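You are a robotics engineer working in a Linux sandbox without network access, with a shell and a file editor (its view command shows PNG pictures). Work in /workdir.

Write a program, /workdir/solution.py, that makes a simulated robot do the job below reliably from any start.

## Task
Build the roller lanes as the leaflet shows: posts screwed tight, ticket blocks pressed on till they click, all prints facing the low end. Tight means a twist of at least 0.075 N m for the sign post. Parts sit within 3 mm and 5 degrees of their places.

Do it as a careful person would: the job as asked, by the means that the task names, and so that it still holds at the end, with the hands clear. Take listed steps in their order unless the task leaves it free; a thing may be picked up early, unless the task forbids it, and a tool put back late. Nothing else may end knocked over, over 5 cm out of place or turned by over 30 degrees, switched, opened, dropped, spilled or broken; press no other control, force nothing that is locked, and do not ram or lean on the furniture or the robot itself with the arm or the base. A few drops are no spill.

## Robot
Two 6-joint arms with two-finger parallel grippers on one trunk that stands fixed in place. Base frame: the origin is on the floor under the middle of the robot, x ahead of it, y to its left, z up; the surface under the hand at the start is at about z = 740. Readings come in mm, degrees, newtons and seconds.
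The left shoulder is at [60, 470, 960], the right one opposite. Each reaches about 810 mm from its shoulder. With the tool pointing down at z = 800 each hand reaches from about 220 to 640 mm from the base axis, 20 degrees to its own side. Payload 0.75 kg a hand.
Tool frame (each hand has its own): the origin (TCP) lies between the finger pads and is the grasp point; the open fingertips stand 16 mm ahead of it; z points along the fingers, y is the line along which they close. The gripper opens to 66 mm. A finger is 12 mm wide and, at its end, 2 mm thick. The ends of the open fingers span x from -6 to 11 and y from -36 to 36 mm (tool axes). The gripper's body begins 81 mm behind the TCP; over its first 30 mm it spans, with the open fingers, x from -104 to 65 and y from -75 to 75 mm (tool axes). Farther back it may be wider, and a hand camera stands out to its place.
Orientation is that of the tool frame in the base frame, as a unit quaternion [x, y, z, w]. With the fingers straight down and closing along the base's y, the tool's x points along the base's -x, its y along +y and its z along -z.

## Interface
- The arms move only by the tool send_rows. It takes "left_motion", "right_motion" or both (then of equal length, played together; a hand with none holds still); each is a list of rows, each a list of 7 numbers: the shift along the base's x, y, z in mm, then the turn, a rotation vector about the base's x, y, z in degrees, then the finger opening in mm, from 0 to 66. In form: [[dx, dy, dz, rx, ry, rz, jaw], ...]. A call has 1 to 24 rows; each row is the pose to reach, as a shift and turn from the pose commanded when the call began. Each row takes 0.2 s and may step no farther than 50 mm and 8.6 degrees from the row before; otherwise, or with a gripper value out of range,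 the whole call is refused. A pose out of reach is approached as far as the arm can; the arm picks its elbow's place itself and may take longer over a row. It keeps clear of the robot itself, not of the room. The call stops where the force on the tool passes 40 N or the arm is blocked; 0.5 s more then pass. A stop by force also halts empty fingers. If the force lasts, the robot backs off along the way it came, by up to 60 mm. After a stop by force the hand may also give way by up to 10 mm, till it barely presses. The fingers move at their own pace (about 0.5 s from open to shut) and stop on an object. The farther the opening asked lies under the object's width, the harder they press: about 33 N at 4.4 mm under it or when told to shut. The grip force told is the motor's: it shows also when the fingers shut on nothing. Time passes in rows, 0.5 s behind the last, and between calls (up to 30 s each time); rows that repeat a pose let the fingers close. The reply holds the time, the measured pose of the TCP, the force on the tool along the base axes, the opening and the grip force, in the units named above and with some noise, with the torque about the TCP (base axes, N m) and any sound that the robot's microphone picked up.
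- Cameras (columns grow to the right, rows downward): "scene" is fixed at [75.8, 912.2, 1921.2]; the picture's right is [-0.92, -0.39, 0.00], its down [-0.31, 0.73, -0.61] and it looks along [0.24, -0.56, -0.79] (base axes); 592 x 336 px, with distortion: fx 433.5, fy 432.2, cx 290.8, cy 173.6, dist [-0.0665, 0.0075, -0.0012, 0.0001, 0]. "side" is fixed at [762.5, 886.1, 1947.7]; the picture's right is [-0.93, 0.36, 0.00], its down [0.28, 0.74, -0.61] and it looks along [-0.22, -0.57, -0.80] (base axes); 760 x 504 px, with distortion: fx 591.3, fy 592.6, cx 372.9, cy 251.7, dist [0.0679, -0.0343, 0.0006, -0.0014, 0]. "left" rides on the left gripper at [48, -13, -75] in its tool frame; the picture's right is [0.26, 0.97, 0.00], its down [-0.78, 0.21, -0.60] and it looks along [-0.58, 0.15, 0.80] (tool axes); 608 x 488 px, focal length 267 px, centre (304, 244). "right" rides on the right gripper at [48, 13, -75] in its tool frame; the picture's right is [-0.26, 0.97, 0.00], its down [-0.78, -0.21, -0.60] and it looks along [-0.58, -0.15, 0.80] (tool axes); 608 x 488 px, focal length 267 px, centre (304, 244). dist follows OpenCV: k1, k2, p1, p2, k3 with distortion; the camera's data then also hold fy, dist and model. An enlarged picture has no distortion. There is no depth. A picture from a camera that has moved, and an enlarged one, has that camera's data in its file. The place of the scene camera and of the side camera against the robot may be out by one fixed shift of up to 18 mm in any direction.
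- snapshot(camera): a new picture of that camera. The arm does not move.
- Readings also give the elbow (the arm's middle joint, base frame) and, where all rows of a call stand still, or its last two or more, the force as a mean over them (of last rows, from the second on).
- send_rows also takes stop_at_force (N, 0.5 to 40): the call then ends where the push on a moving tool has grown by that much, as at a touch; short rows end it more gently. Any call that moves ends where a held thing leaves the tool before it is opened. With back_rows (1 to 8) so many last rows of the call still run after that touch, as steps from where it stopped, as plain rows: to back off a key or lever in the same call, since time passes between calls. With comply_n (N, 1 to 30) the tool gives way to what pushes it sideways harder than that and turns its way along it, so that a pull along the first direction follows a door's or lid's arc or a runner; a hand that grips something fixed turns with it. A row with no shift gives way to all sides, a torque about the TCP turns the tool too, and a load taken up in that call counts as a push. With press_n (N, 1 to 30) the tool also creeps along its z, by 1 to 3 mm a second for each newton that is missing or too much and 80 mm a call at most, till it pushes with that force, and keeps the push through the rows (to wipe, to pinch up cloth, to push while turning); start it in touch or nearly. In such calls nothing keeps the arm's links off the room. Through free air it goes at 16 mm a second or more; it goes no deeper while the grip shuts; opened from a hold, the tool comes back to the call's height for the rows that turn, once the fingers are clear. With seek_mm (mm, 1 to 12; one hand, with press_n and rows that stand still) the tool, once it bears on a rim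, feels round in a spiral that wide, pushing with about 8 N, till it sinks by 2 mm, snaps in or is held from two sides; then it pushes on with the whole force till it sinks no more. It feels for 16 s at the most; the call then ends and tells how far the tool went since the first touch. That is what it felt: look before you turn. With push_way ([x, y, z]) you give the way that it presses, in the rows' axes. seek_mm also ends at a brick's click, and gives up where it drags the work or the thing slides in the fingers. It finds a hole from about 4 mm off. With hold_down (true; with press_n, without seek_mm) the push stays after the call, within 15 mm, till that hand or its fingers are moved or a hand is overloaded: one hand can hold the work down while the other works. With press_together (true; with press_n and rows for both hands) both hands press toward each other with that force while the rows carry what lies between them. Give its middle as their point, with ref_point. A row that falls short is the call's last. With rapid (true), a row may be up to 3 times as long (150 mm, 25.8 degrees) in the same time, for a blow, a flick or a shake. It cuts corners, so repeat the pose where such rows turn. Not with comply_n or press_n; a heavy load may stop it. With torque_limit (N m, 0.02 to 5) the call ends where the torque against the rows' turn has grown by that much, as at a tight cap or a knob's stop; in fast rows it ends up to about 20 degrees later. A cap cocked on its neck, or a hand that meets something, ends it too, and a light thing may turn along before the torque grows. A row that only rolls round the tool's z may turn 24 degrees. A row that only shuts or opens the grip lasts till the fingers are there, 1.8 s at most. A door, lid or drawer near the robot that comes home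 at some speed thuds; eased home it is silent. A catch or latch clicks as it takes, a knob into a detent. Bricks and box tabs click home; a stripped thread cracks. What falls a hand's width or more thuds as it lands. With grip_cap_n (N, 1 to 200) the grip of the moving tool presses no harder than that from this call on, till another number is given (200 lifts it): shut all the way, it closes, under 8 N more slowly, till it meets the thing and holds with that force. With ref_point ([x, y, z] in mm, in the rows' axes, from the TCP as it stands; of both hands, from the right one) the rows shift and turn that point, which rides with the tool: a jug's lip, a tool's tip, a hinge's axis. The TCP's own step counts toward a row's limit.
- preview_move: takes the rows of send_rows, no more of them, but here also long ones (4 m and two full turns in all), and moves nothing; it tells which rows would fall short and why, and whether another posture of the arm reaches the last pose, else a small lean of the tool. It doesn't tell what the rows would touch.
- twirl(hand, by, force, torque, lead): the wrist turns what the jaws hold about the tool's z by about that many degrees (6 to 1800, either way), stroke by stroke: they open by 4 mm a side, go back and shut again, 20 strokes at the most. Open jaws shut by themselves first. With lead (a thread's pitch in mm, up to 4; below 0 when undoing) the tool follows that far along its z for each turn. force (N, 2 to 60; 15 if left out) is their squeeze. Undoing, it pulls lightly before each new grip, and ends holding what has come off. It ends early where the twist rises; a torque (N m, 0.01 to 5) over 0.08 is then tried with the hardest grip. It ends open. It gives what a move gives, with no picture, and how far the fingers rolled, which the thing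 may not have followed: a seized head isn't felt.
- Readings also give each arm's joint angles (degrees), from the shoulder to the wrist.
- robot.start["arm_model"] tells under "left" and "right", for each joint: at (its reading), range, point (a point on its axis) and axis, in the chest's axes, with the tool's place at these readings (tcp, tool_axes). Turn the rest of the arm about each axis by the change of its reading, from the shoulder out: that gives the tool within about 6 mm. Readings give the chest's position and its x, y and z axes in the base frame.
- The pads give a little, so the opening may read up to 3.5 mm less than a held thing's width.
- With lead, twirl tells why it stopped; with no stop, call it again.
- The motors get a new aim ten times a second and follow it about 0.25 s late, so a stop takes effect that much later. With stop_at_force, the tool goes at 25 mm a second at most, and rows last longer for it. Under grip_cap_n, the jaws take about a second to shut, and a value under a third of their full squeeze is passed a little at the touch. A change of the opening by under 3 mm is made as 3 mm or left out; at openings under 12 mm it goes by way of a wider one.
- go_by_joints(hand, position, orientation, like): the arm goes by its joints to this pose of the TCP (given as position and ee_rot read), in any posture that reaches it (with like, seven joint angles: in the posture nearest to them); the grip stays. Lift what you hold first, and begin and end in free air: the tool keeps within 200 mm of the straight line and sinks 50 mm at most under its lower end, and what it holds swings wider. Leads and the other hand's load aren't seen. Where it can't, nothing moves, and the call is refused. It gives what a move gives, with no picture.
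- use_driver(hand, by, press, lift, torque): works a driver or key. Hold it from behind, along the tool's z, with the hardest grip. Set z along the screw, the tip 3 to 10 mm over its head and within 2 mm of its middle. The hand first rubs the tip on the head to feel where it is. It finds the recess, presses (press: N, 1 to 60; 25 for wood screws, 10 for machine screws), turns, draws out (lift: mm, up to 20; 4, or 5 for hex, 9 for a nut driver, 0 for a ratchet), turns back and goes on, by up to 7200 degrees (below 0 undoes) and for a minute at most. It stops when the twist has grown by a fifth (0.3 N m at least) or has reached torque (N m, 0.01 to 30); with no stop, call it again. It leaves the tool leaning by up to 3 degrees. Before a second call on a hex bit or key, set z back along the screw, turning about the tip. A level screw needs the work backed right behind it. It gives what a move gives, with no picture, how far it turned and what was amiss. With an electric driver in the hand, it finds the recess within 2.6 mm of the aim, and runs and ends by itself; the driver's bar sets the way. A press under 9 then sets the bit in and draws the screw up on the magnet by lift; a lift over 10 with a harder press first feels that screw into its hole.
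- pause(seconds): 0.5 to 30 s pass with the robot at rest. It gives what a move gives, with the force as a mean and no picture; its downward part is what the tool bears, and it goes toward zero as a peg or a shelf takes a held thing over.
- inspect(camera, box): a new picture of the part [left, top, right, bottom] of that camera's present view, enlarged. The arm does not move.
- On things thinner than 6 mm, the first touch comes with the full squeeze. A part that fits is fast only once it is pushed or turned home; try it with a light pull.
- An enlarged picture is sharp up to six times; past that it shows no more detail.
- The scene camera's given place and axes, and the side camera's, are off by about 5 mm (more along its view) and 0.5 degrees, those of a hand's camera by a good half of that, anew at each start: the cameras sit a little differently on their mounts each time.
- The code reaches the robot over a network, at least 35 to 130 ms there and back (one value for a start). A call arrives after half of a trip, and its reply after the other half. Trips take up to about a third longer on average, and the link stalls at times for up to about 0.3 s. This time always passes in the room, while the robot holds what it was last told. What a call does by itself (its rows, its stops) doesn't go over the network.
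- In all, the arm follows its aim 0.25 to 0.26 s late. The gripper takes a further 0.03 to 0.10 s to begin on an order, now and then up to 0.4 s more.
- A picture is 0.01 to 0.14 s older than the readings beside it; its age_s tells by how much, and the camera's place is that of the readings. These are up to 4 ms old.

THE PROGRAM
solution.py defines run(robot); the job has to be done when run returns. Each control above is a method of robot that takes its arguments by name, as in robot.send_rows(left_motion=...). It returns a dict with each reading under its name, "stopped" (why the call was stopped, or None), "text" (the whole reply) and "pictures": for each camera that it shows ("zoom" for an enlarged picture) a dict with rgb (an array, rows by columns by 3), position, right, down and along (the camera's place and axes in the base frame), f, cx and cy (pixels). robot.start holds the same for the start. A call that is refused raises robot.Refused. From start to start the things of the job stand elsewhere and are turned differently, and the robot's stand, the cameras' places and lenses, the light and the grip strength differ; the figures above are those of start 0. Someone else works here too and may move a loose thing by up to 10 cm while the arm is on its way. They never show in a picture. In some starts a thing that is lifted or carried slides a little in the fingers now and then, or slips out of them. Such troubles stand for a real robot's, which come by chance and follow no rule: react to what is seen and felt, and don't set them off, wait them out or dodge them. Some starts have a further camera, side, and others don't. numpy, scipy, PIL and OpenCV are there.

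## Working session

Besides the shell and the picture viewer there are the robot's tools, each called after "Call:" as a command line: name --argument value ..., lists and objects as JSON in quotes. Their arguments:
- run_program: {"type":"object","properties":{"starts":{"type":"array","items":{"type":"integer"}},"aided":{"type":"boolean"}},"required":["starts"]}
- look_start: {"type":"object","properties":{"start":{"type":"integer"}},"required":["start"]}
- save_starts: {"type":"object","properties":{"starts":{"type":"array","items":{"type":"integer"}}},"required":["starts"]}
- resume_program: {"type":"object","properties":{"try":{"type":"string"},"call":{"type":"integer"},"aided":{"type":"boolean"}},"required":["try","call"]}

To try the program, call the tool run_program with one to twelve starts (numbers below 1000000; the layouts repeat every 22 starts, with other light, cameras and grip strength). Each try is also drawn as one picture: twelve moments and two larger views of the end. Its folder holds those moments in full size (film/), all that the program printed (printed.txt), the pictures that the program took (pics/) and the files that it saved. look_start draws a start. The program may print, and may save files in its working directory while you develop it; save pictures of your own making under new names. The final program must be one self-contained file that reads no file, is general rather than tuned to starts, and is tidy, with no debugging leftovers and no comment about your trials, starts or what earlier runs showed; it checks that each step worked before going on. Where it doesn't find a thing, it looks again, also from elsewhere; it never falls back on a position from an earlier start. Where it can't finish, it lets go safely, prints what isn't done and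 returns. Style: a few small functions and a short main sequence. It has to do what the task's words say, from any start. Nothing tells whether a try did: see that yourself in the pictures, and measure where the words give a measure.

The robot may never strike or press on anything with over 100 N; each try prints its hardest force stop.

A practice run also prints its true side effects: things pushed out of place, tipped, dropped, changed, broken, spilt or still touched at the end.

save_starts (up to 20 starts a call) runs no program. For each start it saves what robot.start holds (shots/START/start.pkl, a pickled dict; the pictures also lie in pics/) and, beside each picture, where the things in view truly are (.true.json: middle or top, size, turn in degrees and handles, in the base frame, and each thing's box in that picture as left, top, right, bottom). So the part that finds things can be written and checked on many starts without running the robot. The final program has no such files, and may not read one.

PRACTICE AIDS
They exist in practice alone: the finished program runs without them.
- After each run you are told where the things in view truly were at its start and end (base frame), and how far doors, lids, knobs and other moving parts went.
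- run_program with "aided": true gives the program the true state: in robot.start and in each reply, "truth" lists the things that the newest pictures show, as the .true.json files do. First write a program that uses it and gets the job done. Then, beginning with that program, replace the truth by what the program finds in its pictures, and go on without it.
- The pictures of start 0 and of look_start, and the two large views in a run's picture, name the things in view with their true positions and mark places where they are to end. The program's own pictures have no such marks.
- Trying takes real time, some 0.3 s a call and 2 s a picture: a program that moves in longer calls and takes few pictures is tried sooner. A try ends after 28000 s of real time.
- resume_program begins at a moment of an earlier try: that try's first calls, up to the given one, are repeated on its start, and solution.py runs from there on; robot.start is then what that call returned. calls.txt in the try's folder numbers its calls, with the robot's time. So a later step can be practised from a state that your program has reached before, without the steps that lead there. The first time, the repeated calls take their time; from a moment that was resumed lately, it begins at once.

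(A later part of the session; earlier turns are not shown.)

```bash
cd /workdir; cat src/k_skills.py
```

```text
# ---------------------------------------------------------------- handling

BETWEEN = (152, 70, 456, 314)
ASIDES = (0, 0), (0, 0), (1.4, 0), (-1.4, 0), (2.6, 0), (-2.6, 0), (0.7, 2), (-0.7, -2)


def withdraw(arm):
    arm.line(backed(arm.tool, 20), pace=6)
    arm.line(raised(arm, arm.tool, 50))


def close_on(arm, tool, opening, width, name, askance=0, settle=False):
    """Moves in along the fingers and shuts them on something of a known width; they may settle lower half way."""
    arm.grip(opening)
    arm.line(backed(tool, 16), pace=15)
    arm.approach(backed(tool, 12), within=0.8, tries=4, way=tool[:3, 2])
    arm.advance(backed(tool, 12), tool, 5)
    say("  at grip", arm.miss(tool))
    if length(arm.miss(tool)) > 7:
        raise Trouble("something is in the way to the %s" % name)
    with suppress(Trouble):
        if settle:
            arm.grip(width + 3)
            arm.press(-2 * UP)
            say("  settled", arm.miss(tool), arm.width)
        arm.grip(0)
    state(arm, "  shut")
    if not max(width - 4, 1.2) < arm.width < width + (2.5 + askance / 3) * (name != "roller"):
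        raise Trouble("the fingers missed the %s" % name)


def pick(bench, thing, grip):
    """Looks at a part, takes it and lifts it. A grip from aslant goes down till a finger touches the table."""
    arm, kind, relief, holder = grip.arm, thing.kind, bench.relief(), thing.fixture
    over = backed(askew(kind, thing.place, grip.k, grip.nudge), 55)
    up = next(up for up in range(0, 200, 15) if relief.admits(raised(arm, over, up), 66, 8))
    bench.park(bench.other(arm))
    arm.grip(66)
    bench.go(arm, raised(arm, over, up))
    if holder:
        place = sight_fixture(bench, snap(arm), holder) @ thing.local
    else:
        place = thing.local = sight_part([snap(arm)], thing, bench.hiders(thing.middle, thing))
    tool = askew(kind, place, grip.k, grip.nudge)
    if up and not holder:
        arm.grip(grip.opening)
        arm.line(raised(arm, backed(tool, 16), up + 25))
    room = bench.relief(thing).room(carry(tool, fingers(grip.opening).cloud), 0)
    low, rolls = grip.nudge[1] != 0 and room < 6, kind.shape in (ROLLER, POST)
    bench.forget(thing)
    close_on(arm, shifted(tool, -np.clip(room + 1, 0, 3) * low * UP), grip.opening, kind.widths[grip.k], kind.name,
             length(grip.nudge) * (not rolls), low and rolls and abs(tool[2, 1]) > 0.3)
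    bench.recall(thing)
    thing.fixture, thing.grip, thing.stray = arm, kind.grips[grip.k], False
    thing.local = inverse(thing.grip) if grip.nudge.any() else inverse(arm.tool) @ place
    arm.line(raised(arm, arm.tool, 24), pace=4)
    state(arm, "  lifted")
    arm.line(raised(arm, arm.tool, 40))
    if grip.nudge.any():
        sight_held(bench, [snap(arm)], thing)


def hand_over(bench, thing, offer, k, taker):
    giver, kind = thing.fixture, thing.kind
    bench.park(taker)
    bench.go(giver, offer)
    sight_held(bench, [snap(giver)], thing)
    taker.grip(66)
    bench.go(taker, backed(thing.place @ kind.grips[k], 55))
    place = sight_part([snap(taker)], thing, [(hand(round(giver.width)), giver.tool)], (4, 4, 4, 1.5, 1.5, 1.5))
    close_on(taker, place @ kind.grips[k], kind.opening(k), kind.widths[k], kind.name)
    thing.local, thing.fixture, thing.grip = inverse(taker.tool) @ place, taker, kind.grips[k]
    giver.grip(min(giver.width + 16, 66))
    giver.line(backed(giver.tool, 60), pace=10)
    state(taker, "  has it")
    bench.park(giver)


def best_place(arm, thing, places, relief):
    """Of some places for a held part, the one that suits the hand best, and its cost."""
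    tools = places @ inverse(thing.local)
    costs, opening = strain(arm, tools, thing.kind.entry + 15), min(round(arm.width) + 6, 66)
    for margin, least, toll in ((2, 0.5, 0), (0, -1.5, 2)):
        for n, in cheapest(costs, DEAR + 2):
            if relief.admits(tools[n], opening, least, margin):
                return places[n], costs[n] + toll
    return None, np.inf


def lower(arm, tool, point, height, push=0, play=np.inf):
    """Comes in line over a pose and goes down in stages till the hand is held up; gives the height that is left."""
    arm.line(shifted(tool, (height + 9) * UP))
    arm.approach(shifted(tool, height * UP), point)
    say("  over", arm.miss(shifted(tool, height * UP), point), turn_of(tool @ inverse(arm.tool)))
    if length(arm.miss(tool, point)[:2]) > play:
        return height
    stages = np.linspace(height, -3, int(height / 7) + 2)
    for above, below in zip(stages, stages[1:]):
        arm.advance(shifted(tool, above * UP), shifted(tool, below * UP), 3)
        say("    stage %.1f" % below, arm.miss(shifted(tool, below * UP), point), arm.force)
        if -arm.miss(tool, point)[2] > below + (4 if arm.force[2] > 5 else 9):
            break
    if push:
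        arm.press(-push * UP, point)
    state(arm, "  lowered %s" % arm.miss(tool, point))
    return -arm.miss(tool, point)[2]


def press_till_click(arm, tool, point, most):
    """Presses down harder and harder till there is a click, as long as the hand keeps near its pose."""
    with suppress(Trouble):
        for force in range(9, most + 1, 3):
            if not arm.snapped and length(arm.miss(tool, point)) < 4.5:
                arm.press(-force * UP, point)
                state(arm, "  press %d %s" % (force, arm.miss(tool, point)))


def stands_beside(arm, post, place):
    """Whether a held post has come down beside its stud."""
    fit = fit_held([snap(arm, BETWEEN), snap(arm)], post.shape.at(post.local), arm.tool)
    say("  foot %.2f" % fit.share, (fit.place @ post.local - place)[:3, 3])
    return fit.share > DOUBTFUL and length((fit.place @ post.local - place)[:2, 3]) > 7.5


def insert(bench, thing, seat, aside):
    """Carries a held part over its seat on the deck, lowers it and lets go; gives whether it went in."""
    arm, kind, deck, relief = thing.fixture, thing.kind, bench.one("deck"), bench.relief()
    bench.go(arm, raised(arm, deck.place @ seat @ inverse(thing.local), kind.entry + 25))
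    views = [snap(arm, BETWEEN), snap(arm)]
    sight_held(bench, views, thing)
    place = sight_fixture(bench, views[1], deck) @ pose((*aside, 0)) @ seat
    if best_place(arm, thing, place[None], relief)[0] is None:
        return False
    tool, arm.snapped = place @ inverse(thing.local), False
    left = lower(arm, tool, thing.local[:3, 3], kind.entry + 6, kind.push, 3.3)
    if kind.shape is BLOCK:
        press_till_click(arm, tool, thing.local[:3, 3], 18)
    if not (-7 < left < kind.home or arm.snapped) or kind.shape is POST and stands_beside(arm, thing, place):
        show([snap(arm)], [])
        arm.relax()
        arm.line(shifted(tool, (kind.entry + 12) * UP), pace=5)
        return False
    thing.local, thing.fixture = seat, deck
    let_go(arm, relief)
    thing.fast = arm.snapped
    check_seat(bench, arm, thing)
    return True


def check_seat(bench, arm, thing):
    view = snap(arm)
    seat = sight_fixture(bench, view, thing.fixture) @ thing.local
    hiders = [(bench.whole(thing.fixture, thing), seat @ inverse(thing.local))]
    fit = Fit([view], thing.shape, seat, (1, 1, 4, 2, 2, 2), (8, 5, 3, 2, 2), hiders)
    say("  seat", thing.kind.name, "%.2f" % fit.share, fit.count, step_of(inverse(seat) @ fit.place))
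    show([view], [(thing.shape, fit.place)], hiders)
    off = abs(step_of(inverse(seat) @ fit.place))
    if fit.share > 0.7 and off[5] > 4 and not thing.fast:
        take_off(bench, thing, fit.place)
    if (fit.share < 0.45 or (off > (2.5, 2.5, 8.5, 4.5, 4.5, 4.5)).any()) and not thing.fast:
        bench.forget(thing)
        raise Trouble("the %s doesn't sit well" % thing.kind.name)


def take_off(bench, thing, place):
    """Takes a part off the deck that has gone on badly, for a fresh start."""
    thing.local, thing.fixture, thing.stray = place, None, True
    move_aside(bench, thing)
    raise Trouble("the %s went on badly" % thing.kind.name)


def let_go(arm, relief):
    openings = [min(round(arm.width) + play, 66) for play in (14, 11, 8)]
    arm.relax()
    arm.grip(next((opening for opening in openings if relief.admits(arm.tool, opening, -1)), openings[-1]))
    withdraw(arm)


def free_spots(bench, thing, arm, avoid=0):
    """Flat poses on the table, near an arm, that leave a part well away from all else."""
    near_deck = grown(heights(bench.all("deck")), 50) > TABLE
    taken = (heights(bench.lying(thing), bench.ground) > TABLE) | (bench.table == 0) | (avoid > 0) | near_deck
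    room = CELL * cv2.distanceTransform(np.uint8(~taken), cv2.DIST_L2, 5)
    spots = GRID[::10, ::10][room[::10, ::10] > length(thing.shape.cloud - thing.kind.middle).max() + 20]
    costs = abs(length((spots - arm.shoulder)[:, :2]) - 400) + length((spots - thing.middle)[:, :2]) / 4
    places = [flat(*spot[:2], TABLE, yaw) for spot in spots[np.argsort(costs)[:12]] for yaw in range(0, 360, 45)]
    return np.reshape(places, (-1, 4, 4))


def lay_down(bench, thing, place):
    """Lays a held part in a place, unless it has turned too far in the fingers; gives whether it did."""
    arm, relief = thing.fixture, bench.relief()
    bench.go(arm, raised(arm, place @ inverse(thing.local), 35))
    with suppress(Trouble):
        sight_held(bench, [snap(arm)], thing)
    if best_place(arm, thing, shifted(place, 4 * UP)[None], relief)[0] is None:
        return False
    lower(arm, place @ inverse(thing.local), thing.local[:3, 3], 8)
    thing.local, thing.fixture = shifted(place, (thing.place - place)[:3, 3] * [1, 1, 0]), None
    bench.traces[thing.kind.name].append(thing.middle)
    let_go(arm, relief)
    return True


def get_rid_of(bench, thing):
    """Lays a held part on the table in any way that the grip allows, or lets go of it as low as the hand gets."""
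    spots = free_spots(bench, thing, thing.fixture)[:, None, None]
    for rests, height in itertools.product((thing.kind.rests, [np.eye(4)]), (0, 3, 6, 12, 24, 36, 48)):
        places = (spots @ np.array(rests)[:, None] @ thing.kind.same).reshape(-1, 4, 4)
        place, _ = best_place(thing.fixture, thing, pose(height * UP) @ places, bench.relief())
        if place is not None and lay_down(bench, thing, place):
            return
    raise Trouble("no room to lay the %s down" % thing.kind.name)


def shove(bench, thing):
    """Pushes a part that can't be taken toward the open, with the shut finger tips; gives whether there was a way."""
    relief, around = bench.relief(), bench.relief(thing)
    bounds, traces = np.where(bench.open_table(25, 0), around.tops[0], TABLE + 99), bench.traces[thing.kind.name][-1:]
    ways = ((arm, tool, tip, push) for start, push in shoves(thing, bounds, traces)
            for arm, tool, tip in pokes(bench.arms, start, push))
    for arm, tool, tip, push in ways:
        if relief.admits(tool, 0) and all(around.admits(shifted(tool, share * push), 0) for share in (0.3, 0.6, 1)):
            say("shove", arm.side, carry(tool, tip), push)
            bench.park(bench.other(arm))
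            arm.grip(0)
            bench.go(arm, raised(arm, tool, 45))
            bench.forget(thing)
            if lower(arm, shifted(tool, 3 * UP), tip, 18) < 3:
                arm.advance(tool, shifted(tool, push), 4)
                bench.troubles = min(bench.troubles, 1)
                state(arm, "  shoved %s" % arm.miss(shifted(tool, push)))
            arm.relax()
            withdraw(arm)
            return True
    return False


def in_the_way(bench, thing):
    """The loose part that lies most in the way of the nearer hand."""
    front = thing.middle + 60 * unit((bench.nearer(thing).shoulder - thing.middle) * [1, 1, 0])
    gaps = {other: length(carry(other.place, other.shape.cloud) - front).min() for other in bench.loose()}
    return min((other for other in gaps if other is not thing and gaps[other] < 150), key=gaps.get, default=None)


def move_aside(bench, thing, ways=None, avoid=0, others=2):
    """Takes a part and lays it down elsewhere, if need be after some others; gives whether that could be done.

    It comes to lie in one of some ways, or else as it lies now.
    """
    rest = inverse(flat(*thing.middle[:2], carry(thing.place, thing.shape.cloud)[:, 2].min())) @ thing.place
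    spots = np.vstack([free_spots(bench, thing, arm, avoid) for arm in bench.arms])
    places = np.vstack([spots @ way for way in ways or (thing.kind.rests if thing.stray else [rest])])
    sets = [Sets(arm, thing.kind, places, bench.relief(thing)) for arm in bench.arms]
    _, grip = choose(bench, [thing], sets)
    if not grip and others and (other := in_the_way(bench, thing)) and move_aside(bench, other, None, avoid, 0):
        return move_aside(bench, thing, ways, avoid, others - 1)
    for gap in (3.5, 1) if ways or thing.stray else ():
        grip = grip or choose(bench, [thing], sets, gap)[1]
    if grip:
        pick(bench, thing, grip)
        if not any(lay_down(bench, thing, ready(bench, thing, sets)) for _ in range(3)):
            raise Trouble("the %s keeps turning in the fingers" % thing.kind.name)
    return bool(grip)


def choose(bench, things, sets, gap=None):
    """The part that is easiest to bring to a place and its first grip, if there is one with ample room or this gap."""
    ways, best = [sets], (2 * DEAR, things[0], None)
    reliefs = {thing: Nook(bench.lying(thing), bench.ground, thing, gap) if gap else bench.relief(thing)
               for thing in things}
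    for _ in range(2):
        ways.append([Relay(arm, onward) for arm, onward in zip(bench.arms, ways[-1][::-1])])
    for nudged, hops, enough in ((0, 0, 1.2), (0, 1, 3.5), (1, 0, 4), (1, 1, 6), (0, 2, 9), (1, 2, 12)):
        for thing, onward in itertools.product(things, ways[hops]):
            if best[0] > enough:
                cost, grip = plan(Takes(onward.arm, thing, reliefs[thing], nudged), onward, best[0])
                best = (cost, thing, grip) if grip else best
    if best[2]: say("plan", best[1].kind.name, best[1].middle, "%.1f" % best[0], best[2].arm.side, best[2].nudge, step_of(best[1].kind.grips[best[2].k]))
    return best[1:]


def ready(bench, thing, sets):
    """Passes a held part between the hands till one can set it down well; gives the place for that."""
    for passes in range(4):
        arm = thing.fixture
        place, cost = best_place(arm, thing, sets[0].places, sets[0].relief)
        own, other = sets[::arm.sign]
        ways = (meeting(arm, thing.local, arm.width, onward) for onward in (other, Relay(other.arm, own)))
        way = next((way for way in ways if way[0] + 2 < cost), None) if cost > 3.5 and passes < 3 else None
        if not way:
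            break
        say("hand over", cost, way[0], step_of(way[1]), step_of(thing.kind.grips[way[2]]))
        hand_over(bench, thing, *way[1:], other.arm)
    if place is None:
        get_rid_of(bench, thing)
        raise Trouble("the %s can't be set down in this grip" % thing.kind.name)
    say("insert", arm.side, "%.1f" % cost)
    return place


def install(bench, kind, seat):
    """Brings a part of a kind into a seat on the deck, by way of the other hand if need be."""
    deck = bench.one("deck")
    base = inverse(deck.place)
    things = [thing for thing in bench.all(kind.name) if thing.fixture is not deck]
    if not things:
        raise Trouble("no %s is to be found" % kind.name)
    strays = [thing for thing in things if thing.stray]
    strays = sorted(strays, key=lambda stray: length(carry(base, stray.middle) - seat[:3, 3]))[:1]
    sets = [Sets(arm, kind, deck.place @ seat @ kind.same, bench.relief(*strays)) for arm in bench.arms]
    thing = next((thing for thing in things if thing.fixture in bench.arms), None)
    if not thing:
        for unread in (thing for thing in things if not thing.examined):
            examine(bench, unread)
        thing, grip = choose(bench, strays or things, sets)
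        if not grip and strays and len(things) > 1 and not bench.by_deck(thing):
            bench.forget(thing)
            return install(bench, kind, seat)
        if not grip:
            moved = move_aside(bench, thing, kind.rests[:1]) or shove(bench, thing)
            raise Trouble("the %s lay badly" % kind.name if moved else "the %s is out of reach" % kind.name)
        pick(bench, thing, grip)
    for aside in ASIDES:
        if insert(bench, thing, base @ ready(bench, thing, sets), aside):
            return
    raise Trouble("the %s doesn't go in" % kind.name)
```

```bash
cd /workdir; grep -n "Trouble\|^T \|CHECK\|checkpoint\|stray" runs/055_start170/out.txt | cut -c1-200 | head -80; grep -n Trouble runs/055_start170/printed.txt | head -30
```

```text
36:  stray roller 0.82 [321.09  57.59 751.13] [-0.12 -0.09 -0.    0.02 -0.09 -0.14 -0.01  0.05  0.41  0.82]
54:  stray roller 0.84 [321.21  58.1  751.5 ] [ 0.   -0.01  0.06  0.01 -0.1  -0.14 -0.04  0.01  0.79  0.84]
80:  stray roller 0.77 [326.58 202.46 753.23] [ 0.05 -0.06  0.03  0.04 -0.19 -0.3  -0.1   0.03  0.48  0.77]
97:  stray roller 0.85 [326.82 202.98 751.54] [ 0.1   0.05  0.07  0.15 -0.04 -0.06 -0.04 -0.01  0.85  0.83  0.46]
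123:  stray roller 0.55 [550.17 348.   760.77] [-0.08 -0.03 -0.07 -0.02 -0.17 -0.3  -0.04 -0.04  0.46  0.55]
149:  stray roller 0.44 [682.55 160.44 753.82] [-0.07 -0.07  0.   -0.03 -0.16 -0.3  -0.04 -0.03  0.44  0.23]
175:  stray roller 0.44 [682.46 160.3  753.84] [-0.04 -0.01 -0.04  0.   -0.11 -0.13 -0.08 -0.03  0.44  0.09]
201:  stray roller 0.46 [681.21 160.36 756.06] [-0.07 -0.02  0.09 -0.02 -0.16 -0.24  0.01 -0.06  0.46  0.14]
227:  stray roller 0.41 [700.57 300.64 769.28] [-0.08 -0.08 -0.05  0.01 -0.2  -0.13 -0.1   0.07  0.4   0.41]
253:  stray roller 0.49 [682.86 160.3  753.71] [ 0.04 -0.05 -0.01  0.   -0.18 -0.23 -0.1  -0.01  0.49  0.15]
582:  stray roller 0.21 [426.76  70.18 780.74] [0.12 0.15 0.11 0.21 0.06 0.01]
598:  stray roller 0.22 [395.5  -37.65 776.05] [0.11 0.16 0.04 0.14 0.22 0.02]
614:  stray roller 0.17 [383.03  64.45 772.28] [0.05 0.09 0.02 0.05 0.16 0.17]
630:  stray roller 0.12 [427.47  71.52 781.  ] [ 0.08  0.1   0.03  0.12  0.09 -0.01]
646:  stray roller 0.14 [424.27  69.54 780.94] [ 0.04  0.08  0.11  0.14 -0.07  0.02]
662:  stray roller 0.16 [477.27  72.59 794.89] [ 0.11  0.16  0.04  0.15 -0.22  0.08]
692:  stray roller 0.21 [488.56 -27.59 791.63] [0.21 0.1  0.11 0.07 0.13 0.13]
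719:  stray roller 0.53 [497.55 227.11 761.83] [ 0.12  0.01  0.03 -0.04 -0.01  0.03  0.41  0.53]
736:  stray roller 0.24 [429.6   71.03 783.02] [0.11 0.19 0.14 0.24 0.01 0.14]
763:  stray roller 0.56 [548.94 350.4  762.6 ] [ 0.09  0.11  0.05 -0.03  0.03  0.02  0.15  0.56]
780:  stray roller 0.29 [489.98 -25.9  791.92] [0.29 0.15 0.05 0.22 0.08 0.1 ]
807:  stray roller 0.84 [499.07 226.62 758.98] [ 0.07  0.    0.02 -0.02 -0.88 -0.02  0.17  0.84]
830:  stray roller 0.53 [497.52 227.95 762.56] [ 0.08  0.03  0.08  0.05  0.09 -0.64  0.51  0.53 -1.11]
847:  stray roller 0.25 [378.08  72.77 780.42] [0.25 0.17 0.06 0.12 0.09 0.25]
874:  stray roller 0.56 [497.31 226.92 762.9 ] [ 0.11  0.   -0.01 -0.63  0.03 -0.07  0.12  0.56]
891:  stray roller 0.14 [486.83 -28.82 792.47] [ 0.14  0.13  0.08  0.05 -0.01  0.08]
918:  stray roller 0.58 [684.52 161.59 751.33] [ 0.15  0.11  0.08 -0.02 -0.74 -1.08  0.58  0.08]
935:  stray roller 0.18 [378.3   68.15 780.26] [0.11 0.15 0.08 0.17 0.11 0.18]
962:  stray roller 0.49 [684.55 161.38 751.68] [ 0.11  0.12  0.01 -0.04 -0.43  0.05  0.06  0.49]
992:  stray roller 0.19 [481.87  74.75 783.59] [0.15 0.19 0.04 0.01 0.07 0.02]
1019:  stray roller 0.85 [498.75 226.15 758.98] [ 0.14  0.07  0.04 -0.04  0.04 -0.68  0.79  0.85]
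1042:  stray roller 0.51 [498.07 227.45 761.09] [ 0.04  0.02  0.08  0.02  0.06 -0.04  0.48  0.51 -2.42]
1059:  stray roller 0.15 [482.25  67.06 791.84] [0.13 0.15 0.01 0.02 0.07 0.06]
1086:  stray roller 0.50 [684.38 161.48 751.79] [ 0.08  0.04  0.03  0.01 -0.02  0.02  0.45  0.5 ]
1103:  stray roller 0.22 [493.83  76.76 782.47] [ 0.09  0.22  0.01  0.08 -0.01  0.06]
1130:  stray roller 0.82 [498.73 226.01 759.25] [ 0.17  0.09  0.09 -0.02 -0.04  0.04  0.71  0.82]
1153:  stray roller 0.52 [497.55 228.38 762.45] [ 0.05  0.02  0.07 -0.01  0.   -0.    0.47  0.52 -0.16]
1170:  stray roller 0.16 [477.35  65.67 791.7 ] [ 0.07  0.16 -0.01  0.07 -0.09 -0.01]
1197:  stray roller 0.86 [498.5  225.44 759.47] [ 0.11  0.04 -0.01 -0.04 -0.01 -0.19  0.82  0.86]
1220:  stray roller 0.55 [497.4  228.39 762.79] [ 0.08  0.12  0.07  0.03 -0.02 -0.04  0.55  0.46 -0.73]
1237:  stray roller 0.20 [483.99  67.59 790.39] [ 0.09  0.2   0.06  0.07  0.04 -0.02]
1264:  stray roller 0.80 [713.43 306.49 754.76] [ 0.05  0.09 -0.05  0.01 -0.01 -0.    0.77  0.8 ]
1277:  stray roller 0.46 [713.46 306.33 753.61] [0.12 0.2  0.13 0.06 0.05 0.04 0.38 0.46 0.06]
1294:  stray roller 0.22 [485.54 -29.64 792.04] [0.22 0.05 0.07 0.03 0.04 0.05]
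1321:  stray roller 0.84 [684.76 161.18 751.71] [ 0.14  0.09 -0.03 -0.05  0.04  0.05  0.84  0.48]
1337:  stray roller 0.85 [683.   161.48 752.71] [0.12 0.18 0.06 0.07 0.05 0.01 0.83 0.85]
1391:  stray roller 0.16 [428.17  70.24 782.12] [0.07 0.07 0.16 0.14 0.04]
1406:  stray roller 0.11 [385.53  66.41 775.98] [0.04 0.08 0.11 0.08 0.11]
1421:  stray roller 0.19 [392.73 -38.36 778.07] [0.12 0.16 0.14 0.19 0.03]
1436:  stray roller 0.17 [437.09  64.8  793.5 ] [ 0.1   0.16  0.17 -0.86  0.08]
1451:  stray roller 0.20 [434.46 -36.67 780.02] [ 0.14  0.2   0.13 -0.68  0.07]
1481:  stray roller 0.50 [344.38 266.4  757.4 ] [0.05 0.2  0.13 0.03 0.15 0.5 ]
1508:  stray roller 0.86 [497.53 226.7  761.03] [ 0.    0.06 -0.01 -0.06 -0.04  0.85  0.86  0.85]
1531:  stray roller 0.82 [344.89 266.46 758.07] [ 0.06  0.08  0.03 -0.25  0.01  0.82  0.8   0.49  0.08]
1547:  stray roller 0.18 [435.73 -27.8  786.25] [0.01 0.18 0.05 0.02 0.11]
1573:  stray roller 0.87 [497.72 226.58 760.91] [ 0.04  0.15 -0.02 -0.3   0.03  0.14  0.87]
1594:  stray roller 0.52 [496.73 227.59 763.47] [ 0.13  0.07  0.07  0.02 -0.26  0.52  0.52]
1610:  stray roller 0.23 [441.37 -26.15 788.41] [0.14 0.23 0.11 0.09 0.11]
1636:  stray roller 0.84 [497.21 226.51 761.79] [ 0.04  0.1  -0.03 -0.02  0.02  0.33  0.84]
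1658:  stray roller 0.51 [498.04 226.92 760.41] [-0.02  0.14  0.07  0.05  0.1   0.49  0.51 -1.76]
1674:  stray roller 0.24 [432.98 -29.59 790.76] [0.02 0.24 0.1  0.05 0.06]
1700:  stray roller 0.88 [497.38 225.86 761.37] [ 0.11  0.04 -0.03 -0.03 -1.18  0.81  0.88]
1722:  stray roller 0.52 [497.6  226.74 761.44] [ 0.05  0.17  0.08 -0.14 -0.53  0.52  0.52 -0.53]
1738:  stray roller 0.20 [480.95  78.1  793.97] [0.2  0.16 0.14 0.02 0.13]
1764:  stray roller 0.55 [497.71 226.66 760.26] [ 0.04  0.04 -0.03 -0.54  0.07  0.41  0.55]
1817:  stray roller 0.79 [711.69 305.87 755.27] [ 0.11  0.07 -0.1   0.06  0.54  0.49  0.79]
1831:  stray roller 0.84 [712.85 305.92 753.55] [ 0.08  0.06 -0.72  0.06  0.77  0.5   0.84  0.8   0.81  0.79]
1847:  stray roller 0.51 [549.11 350.57 760.64] [ 0.05  0.16 -0.6   0.    0.51  0.51]
1863:  stray roller 0.52 [549.52 351.11 760.32] [ 0.09  0.02 -0.34  0.02  0.52  0.5 ]
1934:  stray roller 0.12 [384.21  65.93 780.16] [0.05 0.12]
1946:  stray roller 0.06 [386.66  66.24 778.5 ] [-0.41  0.06]
1972:  stray roller 0.07 [381.07  69.99 781.56] [0.02 0.07]
1995:  stray roller 0.55 [549.07 350.45 762.34] [0.07 0.04 0.55]
2008:  stray roller 0.08 [374.87  62.95 781.23] [0.01 0.08]
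2031:  stray roller 0.58 [549.64 351.36 760.97] [0.01 0.01 0.58]
2057:  stray roller 0.04 [386.1  -39.41 780.45] [0.04 0.02]
2080:  stray roller 0.18 [398.5  -35.5  785.53] [0.18 0.07]
2093:  stray roller 0.13 [391.39 -39.59 778.57] [0.13 0.02]
2116:  stray roller 0.27 [409.4  -34.85 777.79] [0.27 0.09]
2142:  stray roller 0.11 [377.36  66.2  780.64] [0.08 0.11]
```

```bash
cd /workdir; ls runs/055_start170 | grep -v "^s[0-9]" | head -80 | tr '\n' ' '; ls runs/055_start170/pics | head -30 | tr '\n' ' '; sed -n 1,36p runs/055_start170/out.txt | cut -c1-160; cat dev/common.py; cat tools/lr.py
```

```text
calls.txt ck0315.pkl ck0473.pkl ck0512.pkl ck0597.pkl ck0653.pkl ck0718.pkl ck0753.pkl ck0790.pkl ck0836.pkl ck0866.pkl ck0898.pkl ck1012.pkl ck1289.pkl ck1646.pkl ck1682.pkl ck1782.pkl ck2097.pkl ck2127.pkl ck2212.pkl ck2241.pkl ck2271.pkl ck2331.pkl ck2435.pkl ck2542.pkl ck2673.pkl film film.png log.pkl out.txt pics printed.txt solution.py stray001.pkl stray002.pkl stray003.pkl stray004.pkl stray005.pkl stray006.pkl stray007.pkl stray008.pkl stray009.pkl stray010.pkl stray073.pkl stray074.pkl stray075.pkl stray076.pkl stray077.pkl stray078.pkl stray081.pkl stray082.pkl stray083.pkl stray084.pkl stray085.pkl stray086.pkl stray087.pkl stray088.pkl stray089.pkl stray090.pkl stray091.pkl stray092.pkl stray093.pkl stray096.pkl stray097.pkl stray098.pkl stray099.pkl stray100.pkl stray101.pkl stray102.pkl stray103.pkl stray104.pkl stray105.pkl stray106.pkl stray107.pkl stray108.pkl stray109.pkl stray110.pkl stray111.pkl stray112.pkl stray121.pkl 000_left.json 000_left.png 000_right.json 000_right.png 000_scene.json 000_scene.png 000_side.json 000_side.png 001_left.json 001_left.png 003_right.json 003_right.png 007_left.json 007_left.png 010_left.json 010_left.png 012_left.json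 012_left.png 014_left.json 014_left.png 017_left.json 017_left.png 019_left.json 019_left.png 023_right.json 023_right.png 026_right.json 026_right.png 028_right.json 028_right.png   flip 3985 4416 [0.82 0.87 0.85 0.83 0.84 0.8  0.84 0.69 0.78 0.77 0.83 0.88 0.81 0.84 0.77 0.82 0.85 0.85 0.86 0.85]
  calibrated [1.89 1.67 1.21 3.03 1.   3.38 1.73 1.93 1.38 1.17 4.83 1.85 3.47 1.99 2.35 2.17 2.95 2.18 4.75 4.19]
  flip 4414 3993 [0.94 0.97 0.93 0.95 0.96 0.85 0.95 0.8  0.87 0.89 0.95 0.96 0.89 0.92 0.89 0.91 0.95 0.91 0.93 0.94]
  calibrated [1.94 1.74 1.2  3.06 0.94 3.46 1.77 2.02 1.46 1.17 4.93 1.88 3.48 1.92 2.35 2.15 2.95 2.17 4.74 4.15]
  locate deck 0.91@532,-20
  locate mat 1.10@472,288
  locate holder 1.01@433,-300
  locate yellow block 1.07@614,229
  locate orange block 0.92@427,138
  locate header 0.94@718,-336
  locate roller
    align 0.87 172 [ 0.05 -0.68 -0.25  0.21 -0.16  0.05]
    align 0.80 137 [-1.11  0.26  0.72  0.4   0.08 -0.11]
    align 0.93 206 [-0.75 -0.65  0.22 -0.06  0.07 -0.01]
    align 0.94 206 [-0.31  0.4  -0.84  0.16  0.1   0.06]
    align 0.95 226 [-0.28 -0.54 -0.14  0.   -0.08 -0.  ]
    align 0.88 161 [-0.08 -0.26 -0.13  0.16  0.1   0.24]
    align 0.87 196 [-0.14 -0.1  -0.33 -0.02 -0.06  0.02]
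    align 0.95 176 [-1.54  0.13  0.35 -0.1  -0.24  0.06]
    align 0.98 218 [-1.58 -0.91 -0.14  0.03 -0.2  -0.02]
    align 0.94 216 [-1.1  -0.33  0.25  0.25 -0.03 -0.06]
    align 0.96 229 [-0.76  0.13  0.37  0.17 -0.1  -0.15]
    align 0.94 198 [-1.5  -0.49 -0.22  0.27 -0.03  0.22]
    tint 0.18 0.00 0.00
    tint 0.21 0.00 0.00
    tint 0.30 0.00 0.00
    tint 0.32 0.00 0.00
    tint 0.21 0.00 0.00
    tint 0.16 0.00 0.00
    tint 0.29 0.00 0.00
    tint 0.35 0.00 0.00
  hunt roller 2.93 [687.14 159.28 759.63]
    tint 0.71 0.00 0.00
  hunt roller 2.06 [323.12  56.48 760.95]
    tint 0.82 1.00 0.00
  stray roller 0.82 [321.09  57.59 751.13] [-0.12 -0.09 -0.    0.02 -0.09 -0.14 -0.01  0.05  0.41  0.82]
import pickle, time, os, traceback
np.set_printoptions(precision=2, suppress=True, linewidth=200)
LOG=[]
out=open('out.txt','w')
CALLS=[0]; T0=time.time()
def say(*a): print(*a,file=out,flush=True)
def slim(r): return {a:b for a,b in r.items() if a not in('pictures','truth','arm_model')}
def state(A,tag=''):
    r=A.reply; say(tag,'F',A.force,'M',r[A.side+'_torque'],'w',A.width,r[A.side+'_grasp_force'],r['stopped'] or '',words(r))
def words(r):
    return ' | '.join(l for l in r['text'].split('\n') if not l.startswith(('left_','right_','chest','truth','clock','stopped: None','right joints allow','left joints allow')))[:400]
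SHOWN=[0]; LIMIT=[16]; BENCH=[None]
def show(views,things,hiders=()):
    ims=[]
    for view in views:
        im=(255*(view.rgb[:,:,::-1]/255.)**.75).astype(np.uint8)
        for shape,where in things:
            P,D=view.samples(shape,where,hiders,6)
            for u in view.pixels(carry(inverse(view.camera)@where,P)): cv2.circle(im,(int(u[0]*16),int(u[1]*16)),12,(0,0,255),-1,cv2.LINE_AA,4)
        ims.append(cv2.resize(im,(im.shape[1]*488//im.shape[0],488)))
    LOG.append(dict(kind='show',n=SHOWN[0]+1,places=[w for _,w in things]))
    SHOWN[0]+=1; cv2.imwrite('s%03d.jpg'%SHOWN[0],np.hstack(ims)); say('    [s%03d]'%SHOWN[0])
_snap=snap
def snap(A,box=None,tag=''):
    v=_snap(A,box)
    LOG.append(dict(kind='pic',side=A.side,read=A.read.copy(),width=A.width,tag=tag,n=SHOWN[0]+1,pic=dict(rgb=cv2.imencode('.jpg',v.rgb,[1,97])[1],f=v.focal,cx=v.centre[0]+.5,cy=v.centre[1]+.5,**dict(zip(('right','down','along','position'),(A.forward(A.read)@pose(A.mounts[-1][:3],A.mounts[-1][3:]))[:3].T))))); return v
START=os.getcwd().split('start')[-1]
class Spy:
    def __init__(s,robot): s.robot=robot; s.start=robot.start; s.Refused=robot.Refused; s.last=robot.start
    def __getattr__(s,name):
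        def call(**k):
            CALLS[0]+=1; r=s.last=getattr(s.robot,name)(**k); w=words(r)
            if name=='send_rows' and w: say('    <%d>'%CALLS[0],w)
            return r
        return call
NAMES={'post':'sign post','rail':'side rail','roller':'roller','stop':'front stop','header':'header sign','yellow block':'block','orange block':'block'}
def audit(B,tag):
    if 'truth' not in B.robot.start or not B.things: return
    T=B.robot.snapshot(camera='scene')['truth']; D=[t for t in T if t['name']=='lane deck']
    if not D: return say('  AUDIT no deck')
    d=B.one('deck').place; yaw=D[0]['yaw']; d2=flat(*D[0]['centre'][:2],DECK_TOP,yaw)
    say('  AUDIT deck',step_of(inverse(d)@d2),[(t['name'],carry(inverse(d2),t['centre']).round().tolist(),(t['yaw']-yaw+90)%360-90,t['tilt']) for t in T if NAMES.get(tag,'?') in t['name'] and abs(carry(inverse(d2),t['centre'])[:2]).max()<145])
def census(B):
    if 'truth' not in B.robot.start or not B.things: return
    T=B.robot.snapshot(camera='scene')['truth']; d=inverse(B.one('deck').place); odd=[]
    for t in T:
        own=[x for x in B.things if NAMES.get(x.kind.name,'?') in t['name'] and x.kind.entry]
        if own and (m:=min(length(x.middle-t['centre']) for x in own))>14: odd.append('%s %d,%d,%d (deck %d,%d,%d) yaw %d tilt %d off %d'%(t['name'],*t['centre'],*carry(d,t['centre']),t['yaw'],t['tilt'],m))
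    say('  CENSUS',len(T),odd); LOG.append(dict(kind='truth',n=SHOWN[0]+1,truth=T))
def checkpoint(B,tag=''):
    robot=B.robot
    audit(B,tag) if tag not in('stock','deck') else census(B)
    if 'clock' not in robot.last: robot.pause(seconds=0.5)
    say('== call',CALLS[0],'clock',robot.last['clock'],'real %.0f'%(time.time()-T0),tag); keep=[(A.reply,) for A in B.arms]
    B.robot=None
    for A in B.arms: A.robot=None; A.reply=None
    things=B.things; index=lambda f:None if f is None else f.side if isinstance(f,Arm) else things.index(f)
    d=dict(calls=CALLS[0],arms=[dict(A.__dict__) for A in B.arms],bench={k:v for k,v in B.__dict__.items() if k not in('arms','things')},things=[(t.kind.name,index(t.fixture),{k:v for k,v in t.__dict__.items() if k not in('kind','shape','fixture')}) for t in things])
    pickle.dump(d,open('/workdir/tmp/ck/%s_%.2f.pkl'%(START,robot.last['clock']),'wb')); pickle.dump(d,open('ck%04d.pkl'%CALLS[0],'wb'))
    B.robot=robot
    for A,(r,) in zip(B.arms,keep): A.robot=robot; A.reply=r
def save(B,name):
    things=B.things; index=lambda f:None if f is None else f.side if isinstance(f,Arm) else things.index(f)
    pickle.dump(dict(calls=CALLS[0],arms=[{k:v for k,v in A.__dict__.items() if k not in('robot','reply')} for A in B.arms],bench={k:v for k,v in B.__dict__.items() if k not in('arms','things','robot')},things=[(t.kind.name,index(t.fixture),{k:v for k,v in t.__dict__.items() if k not in('kind','shape','fixture')}) for t in things]),open(name,'wb'))
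_find_stray=find_stray
def find_stray(B,*a):
    save(B,'stray%03d.pkl'%(SHOWN[0]+1)); return _find_stray(B,*a)
def restore(B,d):
    for A,own in zip(B.arms,d['arms']): A.__dict__.update({k:v for k,v in own.items() if k not in('robot','reply')})
    B.__dict__.update({k:v for k,v in d['bench'].items() if k!='robot'}); B.things=[Thing(KINDS[n],None) for n,_,_ in d['things']]
    for t,(_,f,own) in zip(B.things,d['things']): t.__dict__.update(own); t.fixture=None if f is None else B.arms[f=='right'] if isinstance(f,str) else B.things[f]
    CALLS[0]=d['calls']
def setup(robot):
    B=Bench(robot); name='/workdir/tmp/ck/%s_%.2f.pkl'%(START,robot.start['clock'])
    if robot.start['clock']>0: restore(B,pickle.load(open(name,'rb'))); return B
    look_over(B); return B
def main(robot):
    B=Bench(robot); fresh=robot.start['clock']>0
    if fresh: restore(B,pickle.load(open('/workdir/tmp/ck/%s_%.2f.pkl'%(START,robot.start['clock']),'rb')))
    total=0; BENCH[0]=B
    while B.troubles<5 and total<LIMIT[0]:
        try:
            if not fresh: look_over(B)
            fresh=False; build(B); say('DONE troubles',total); print('DONE',total); return
        except (Trouble,robot.Refused) as t:
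            say('TROUBLE',t,[(f.name,f.lineno) for f in traceback.extract_tb(t.__traceback__)][1:]); B.troubles+=1; total+=1; fresh=False
            for A in B.arms: show([snap(A)],[])
            census(B); save(B,'tr%04d.pkl'%CALLS[0])
    give_up(B); say('GAVE UP'); print('GAVE UP')
_take=Arm.take
def take(self,reply):
    _take(self,reply)
    if hasattr(self,'aim'): LOG.append(dict(kind='take',side=self.side,aim=self.aim.copy(),read=self.read.copy(),r=slim(reply),call=CALLS[0]))
Arm.take=take
def run(robot):
    try: main(Spy(robot))
    except Exception: say(traceback.format_exc()); print(traceback.format_exc()[-300:])
    finally: pickle.dump(LOG,open('log.pkl','wb'))
def peek(A,name):
    if 'truth' in A.robot.start:
        T=A.robot.snapshot(camera='scene')['truth']; say('      TRUE',[(t['centre'],t['yaw'],t['tilt']) for t in T if t['name']==name])
from off import *
import off
def load(run,start='*'):
    d=glob.glob('/workdir/runs/%03d_start%s'%(run,start))[0]; s=int(d.split('start')[-1]); B=Bench(FakeRobot(s%22 if s%22<20 else 0)); L=pickle.load(open(d+'/log.pkl','rb'))
    return d,B,L
def restore(B,d):
    d=pickle.load(open(d,'rb'))
    for A,own in zip(B.arms,d['arms']): A.__dict__.update({k:v for k,v in own.items() if k not in('robot','reply')})
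    B.__dict__.update({k:v for k,v in d['bench'].items() if k!='robot'}); B.things=[Thing(KINDS[n],None) for n,_,_ in d['things']]
    for t,(_,f,own) in zip(B.things,d['things']): t.__dict__.update(own); t.fixture=None if f is None else B.arms[f=='right'] if isinstance(f,str) else B.things[f]
def views(B,L,n):
    A=dict(zip(('left','right'),B.arms)); return [view_of(A,e) for e in L if e['kind']=='pic' and e['n']==n]
def before(d,B,n):
    """restores the last checkpoint before picture n"""
    import re
    call=None
    for l in open(d+'/out.txt'):
        if l.startswith('== call'): call=int(l.split()[2])
        if '[s%03d]'%n in l: break
    restore(B,d+'/ck%04d.pkl'%call)
_restore=restore
def restore(B,d):
    _restore(B,d)
    for k,v in B.__dict__.pop('lost',{}).items(): B.traces[k]=[v]
```

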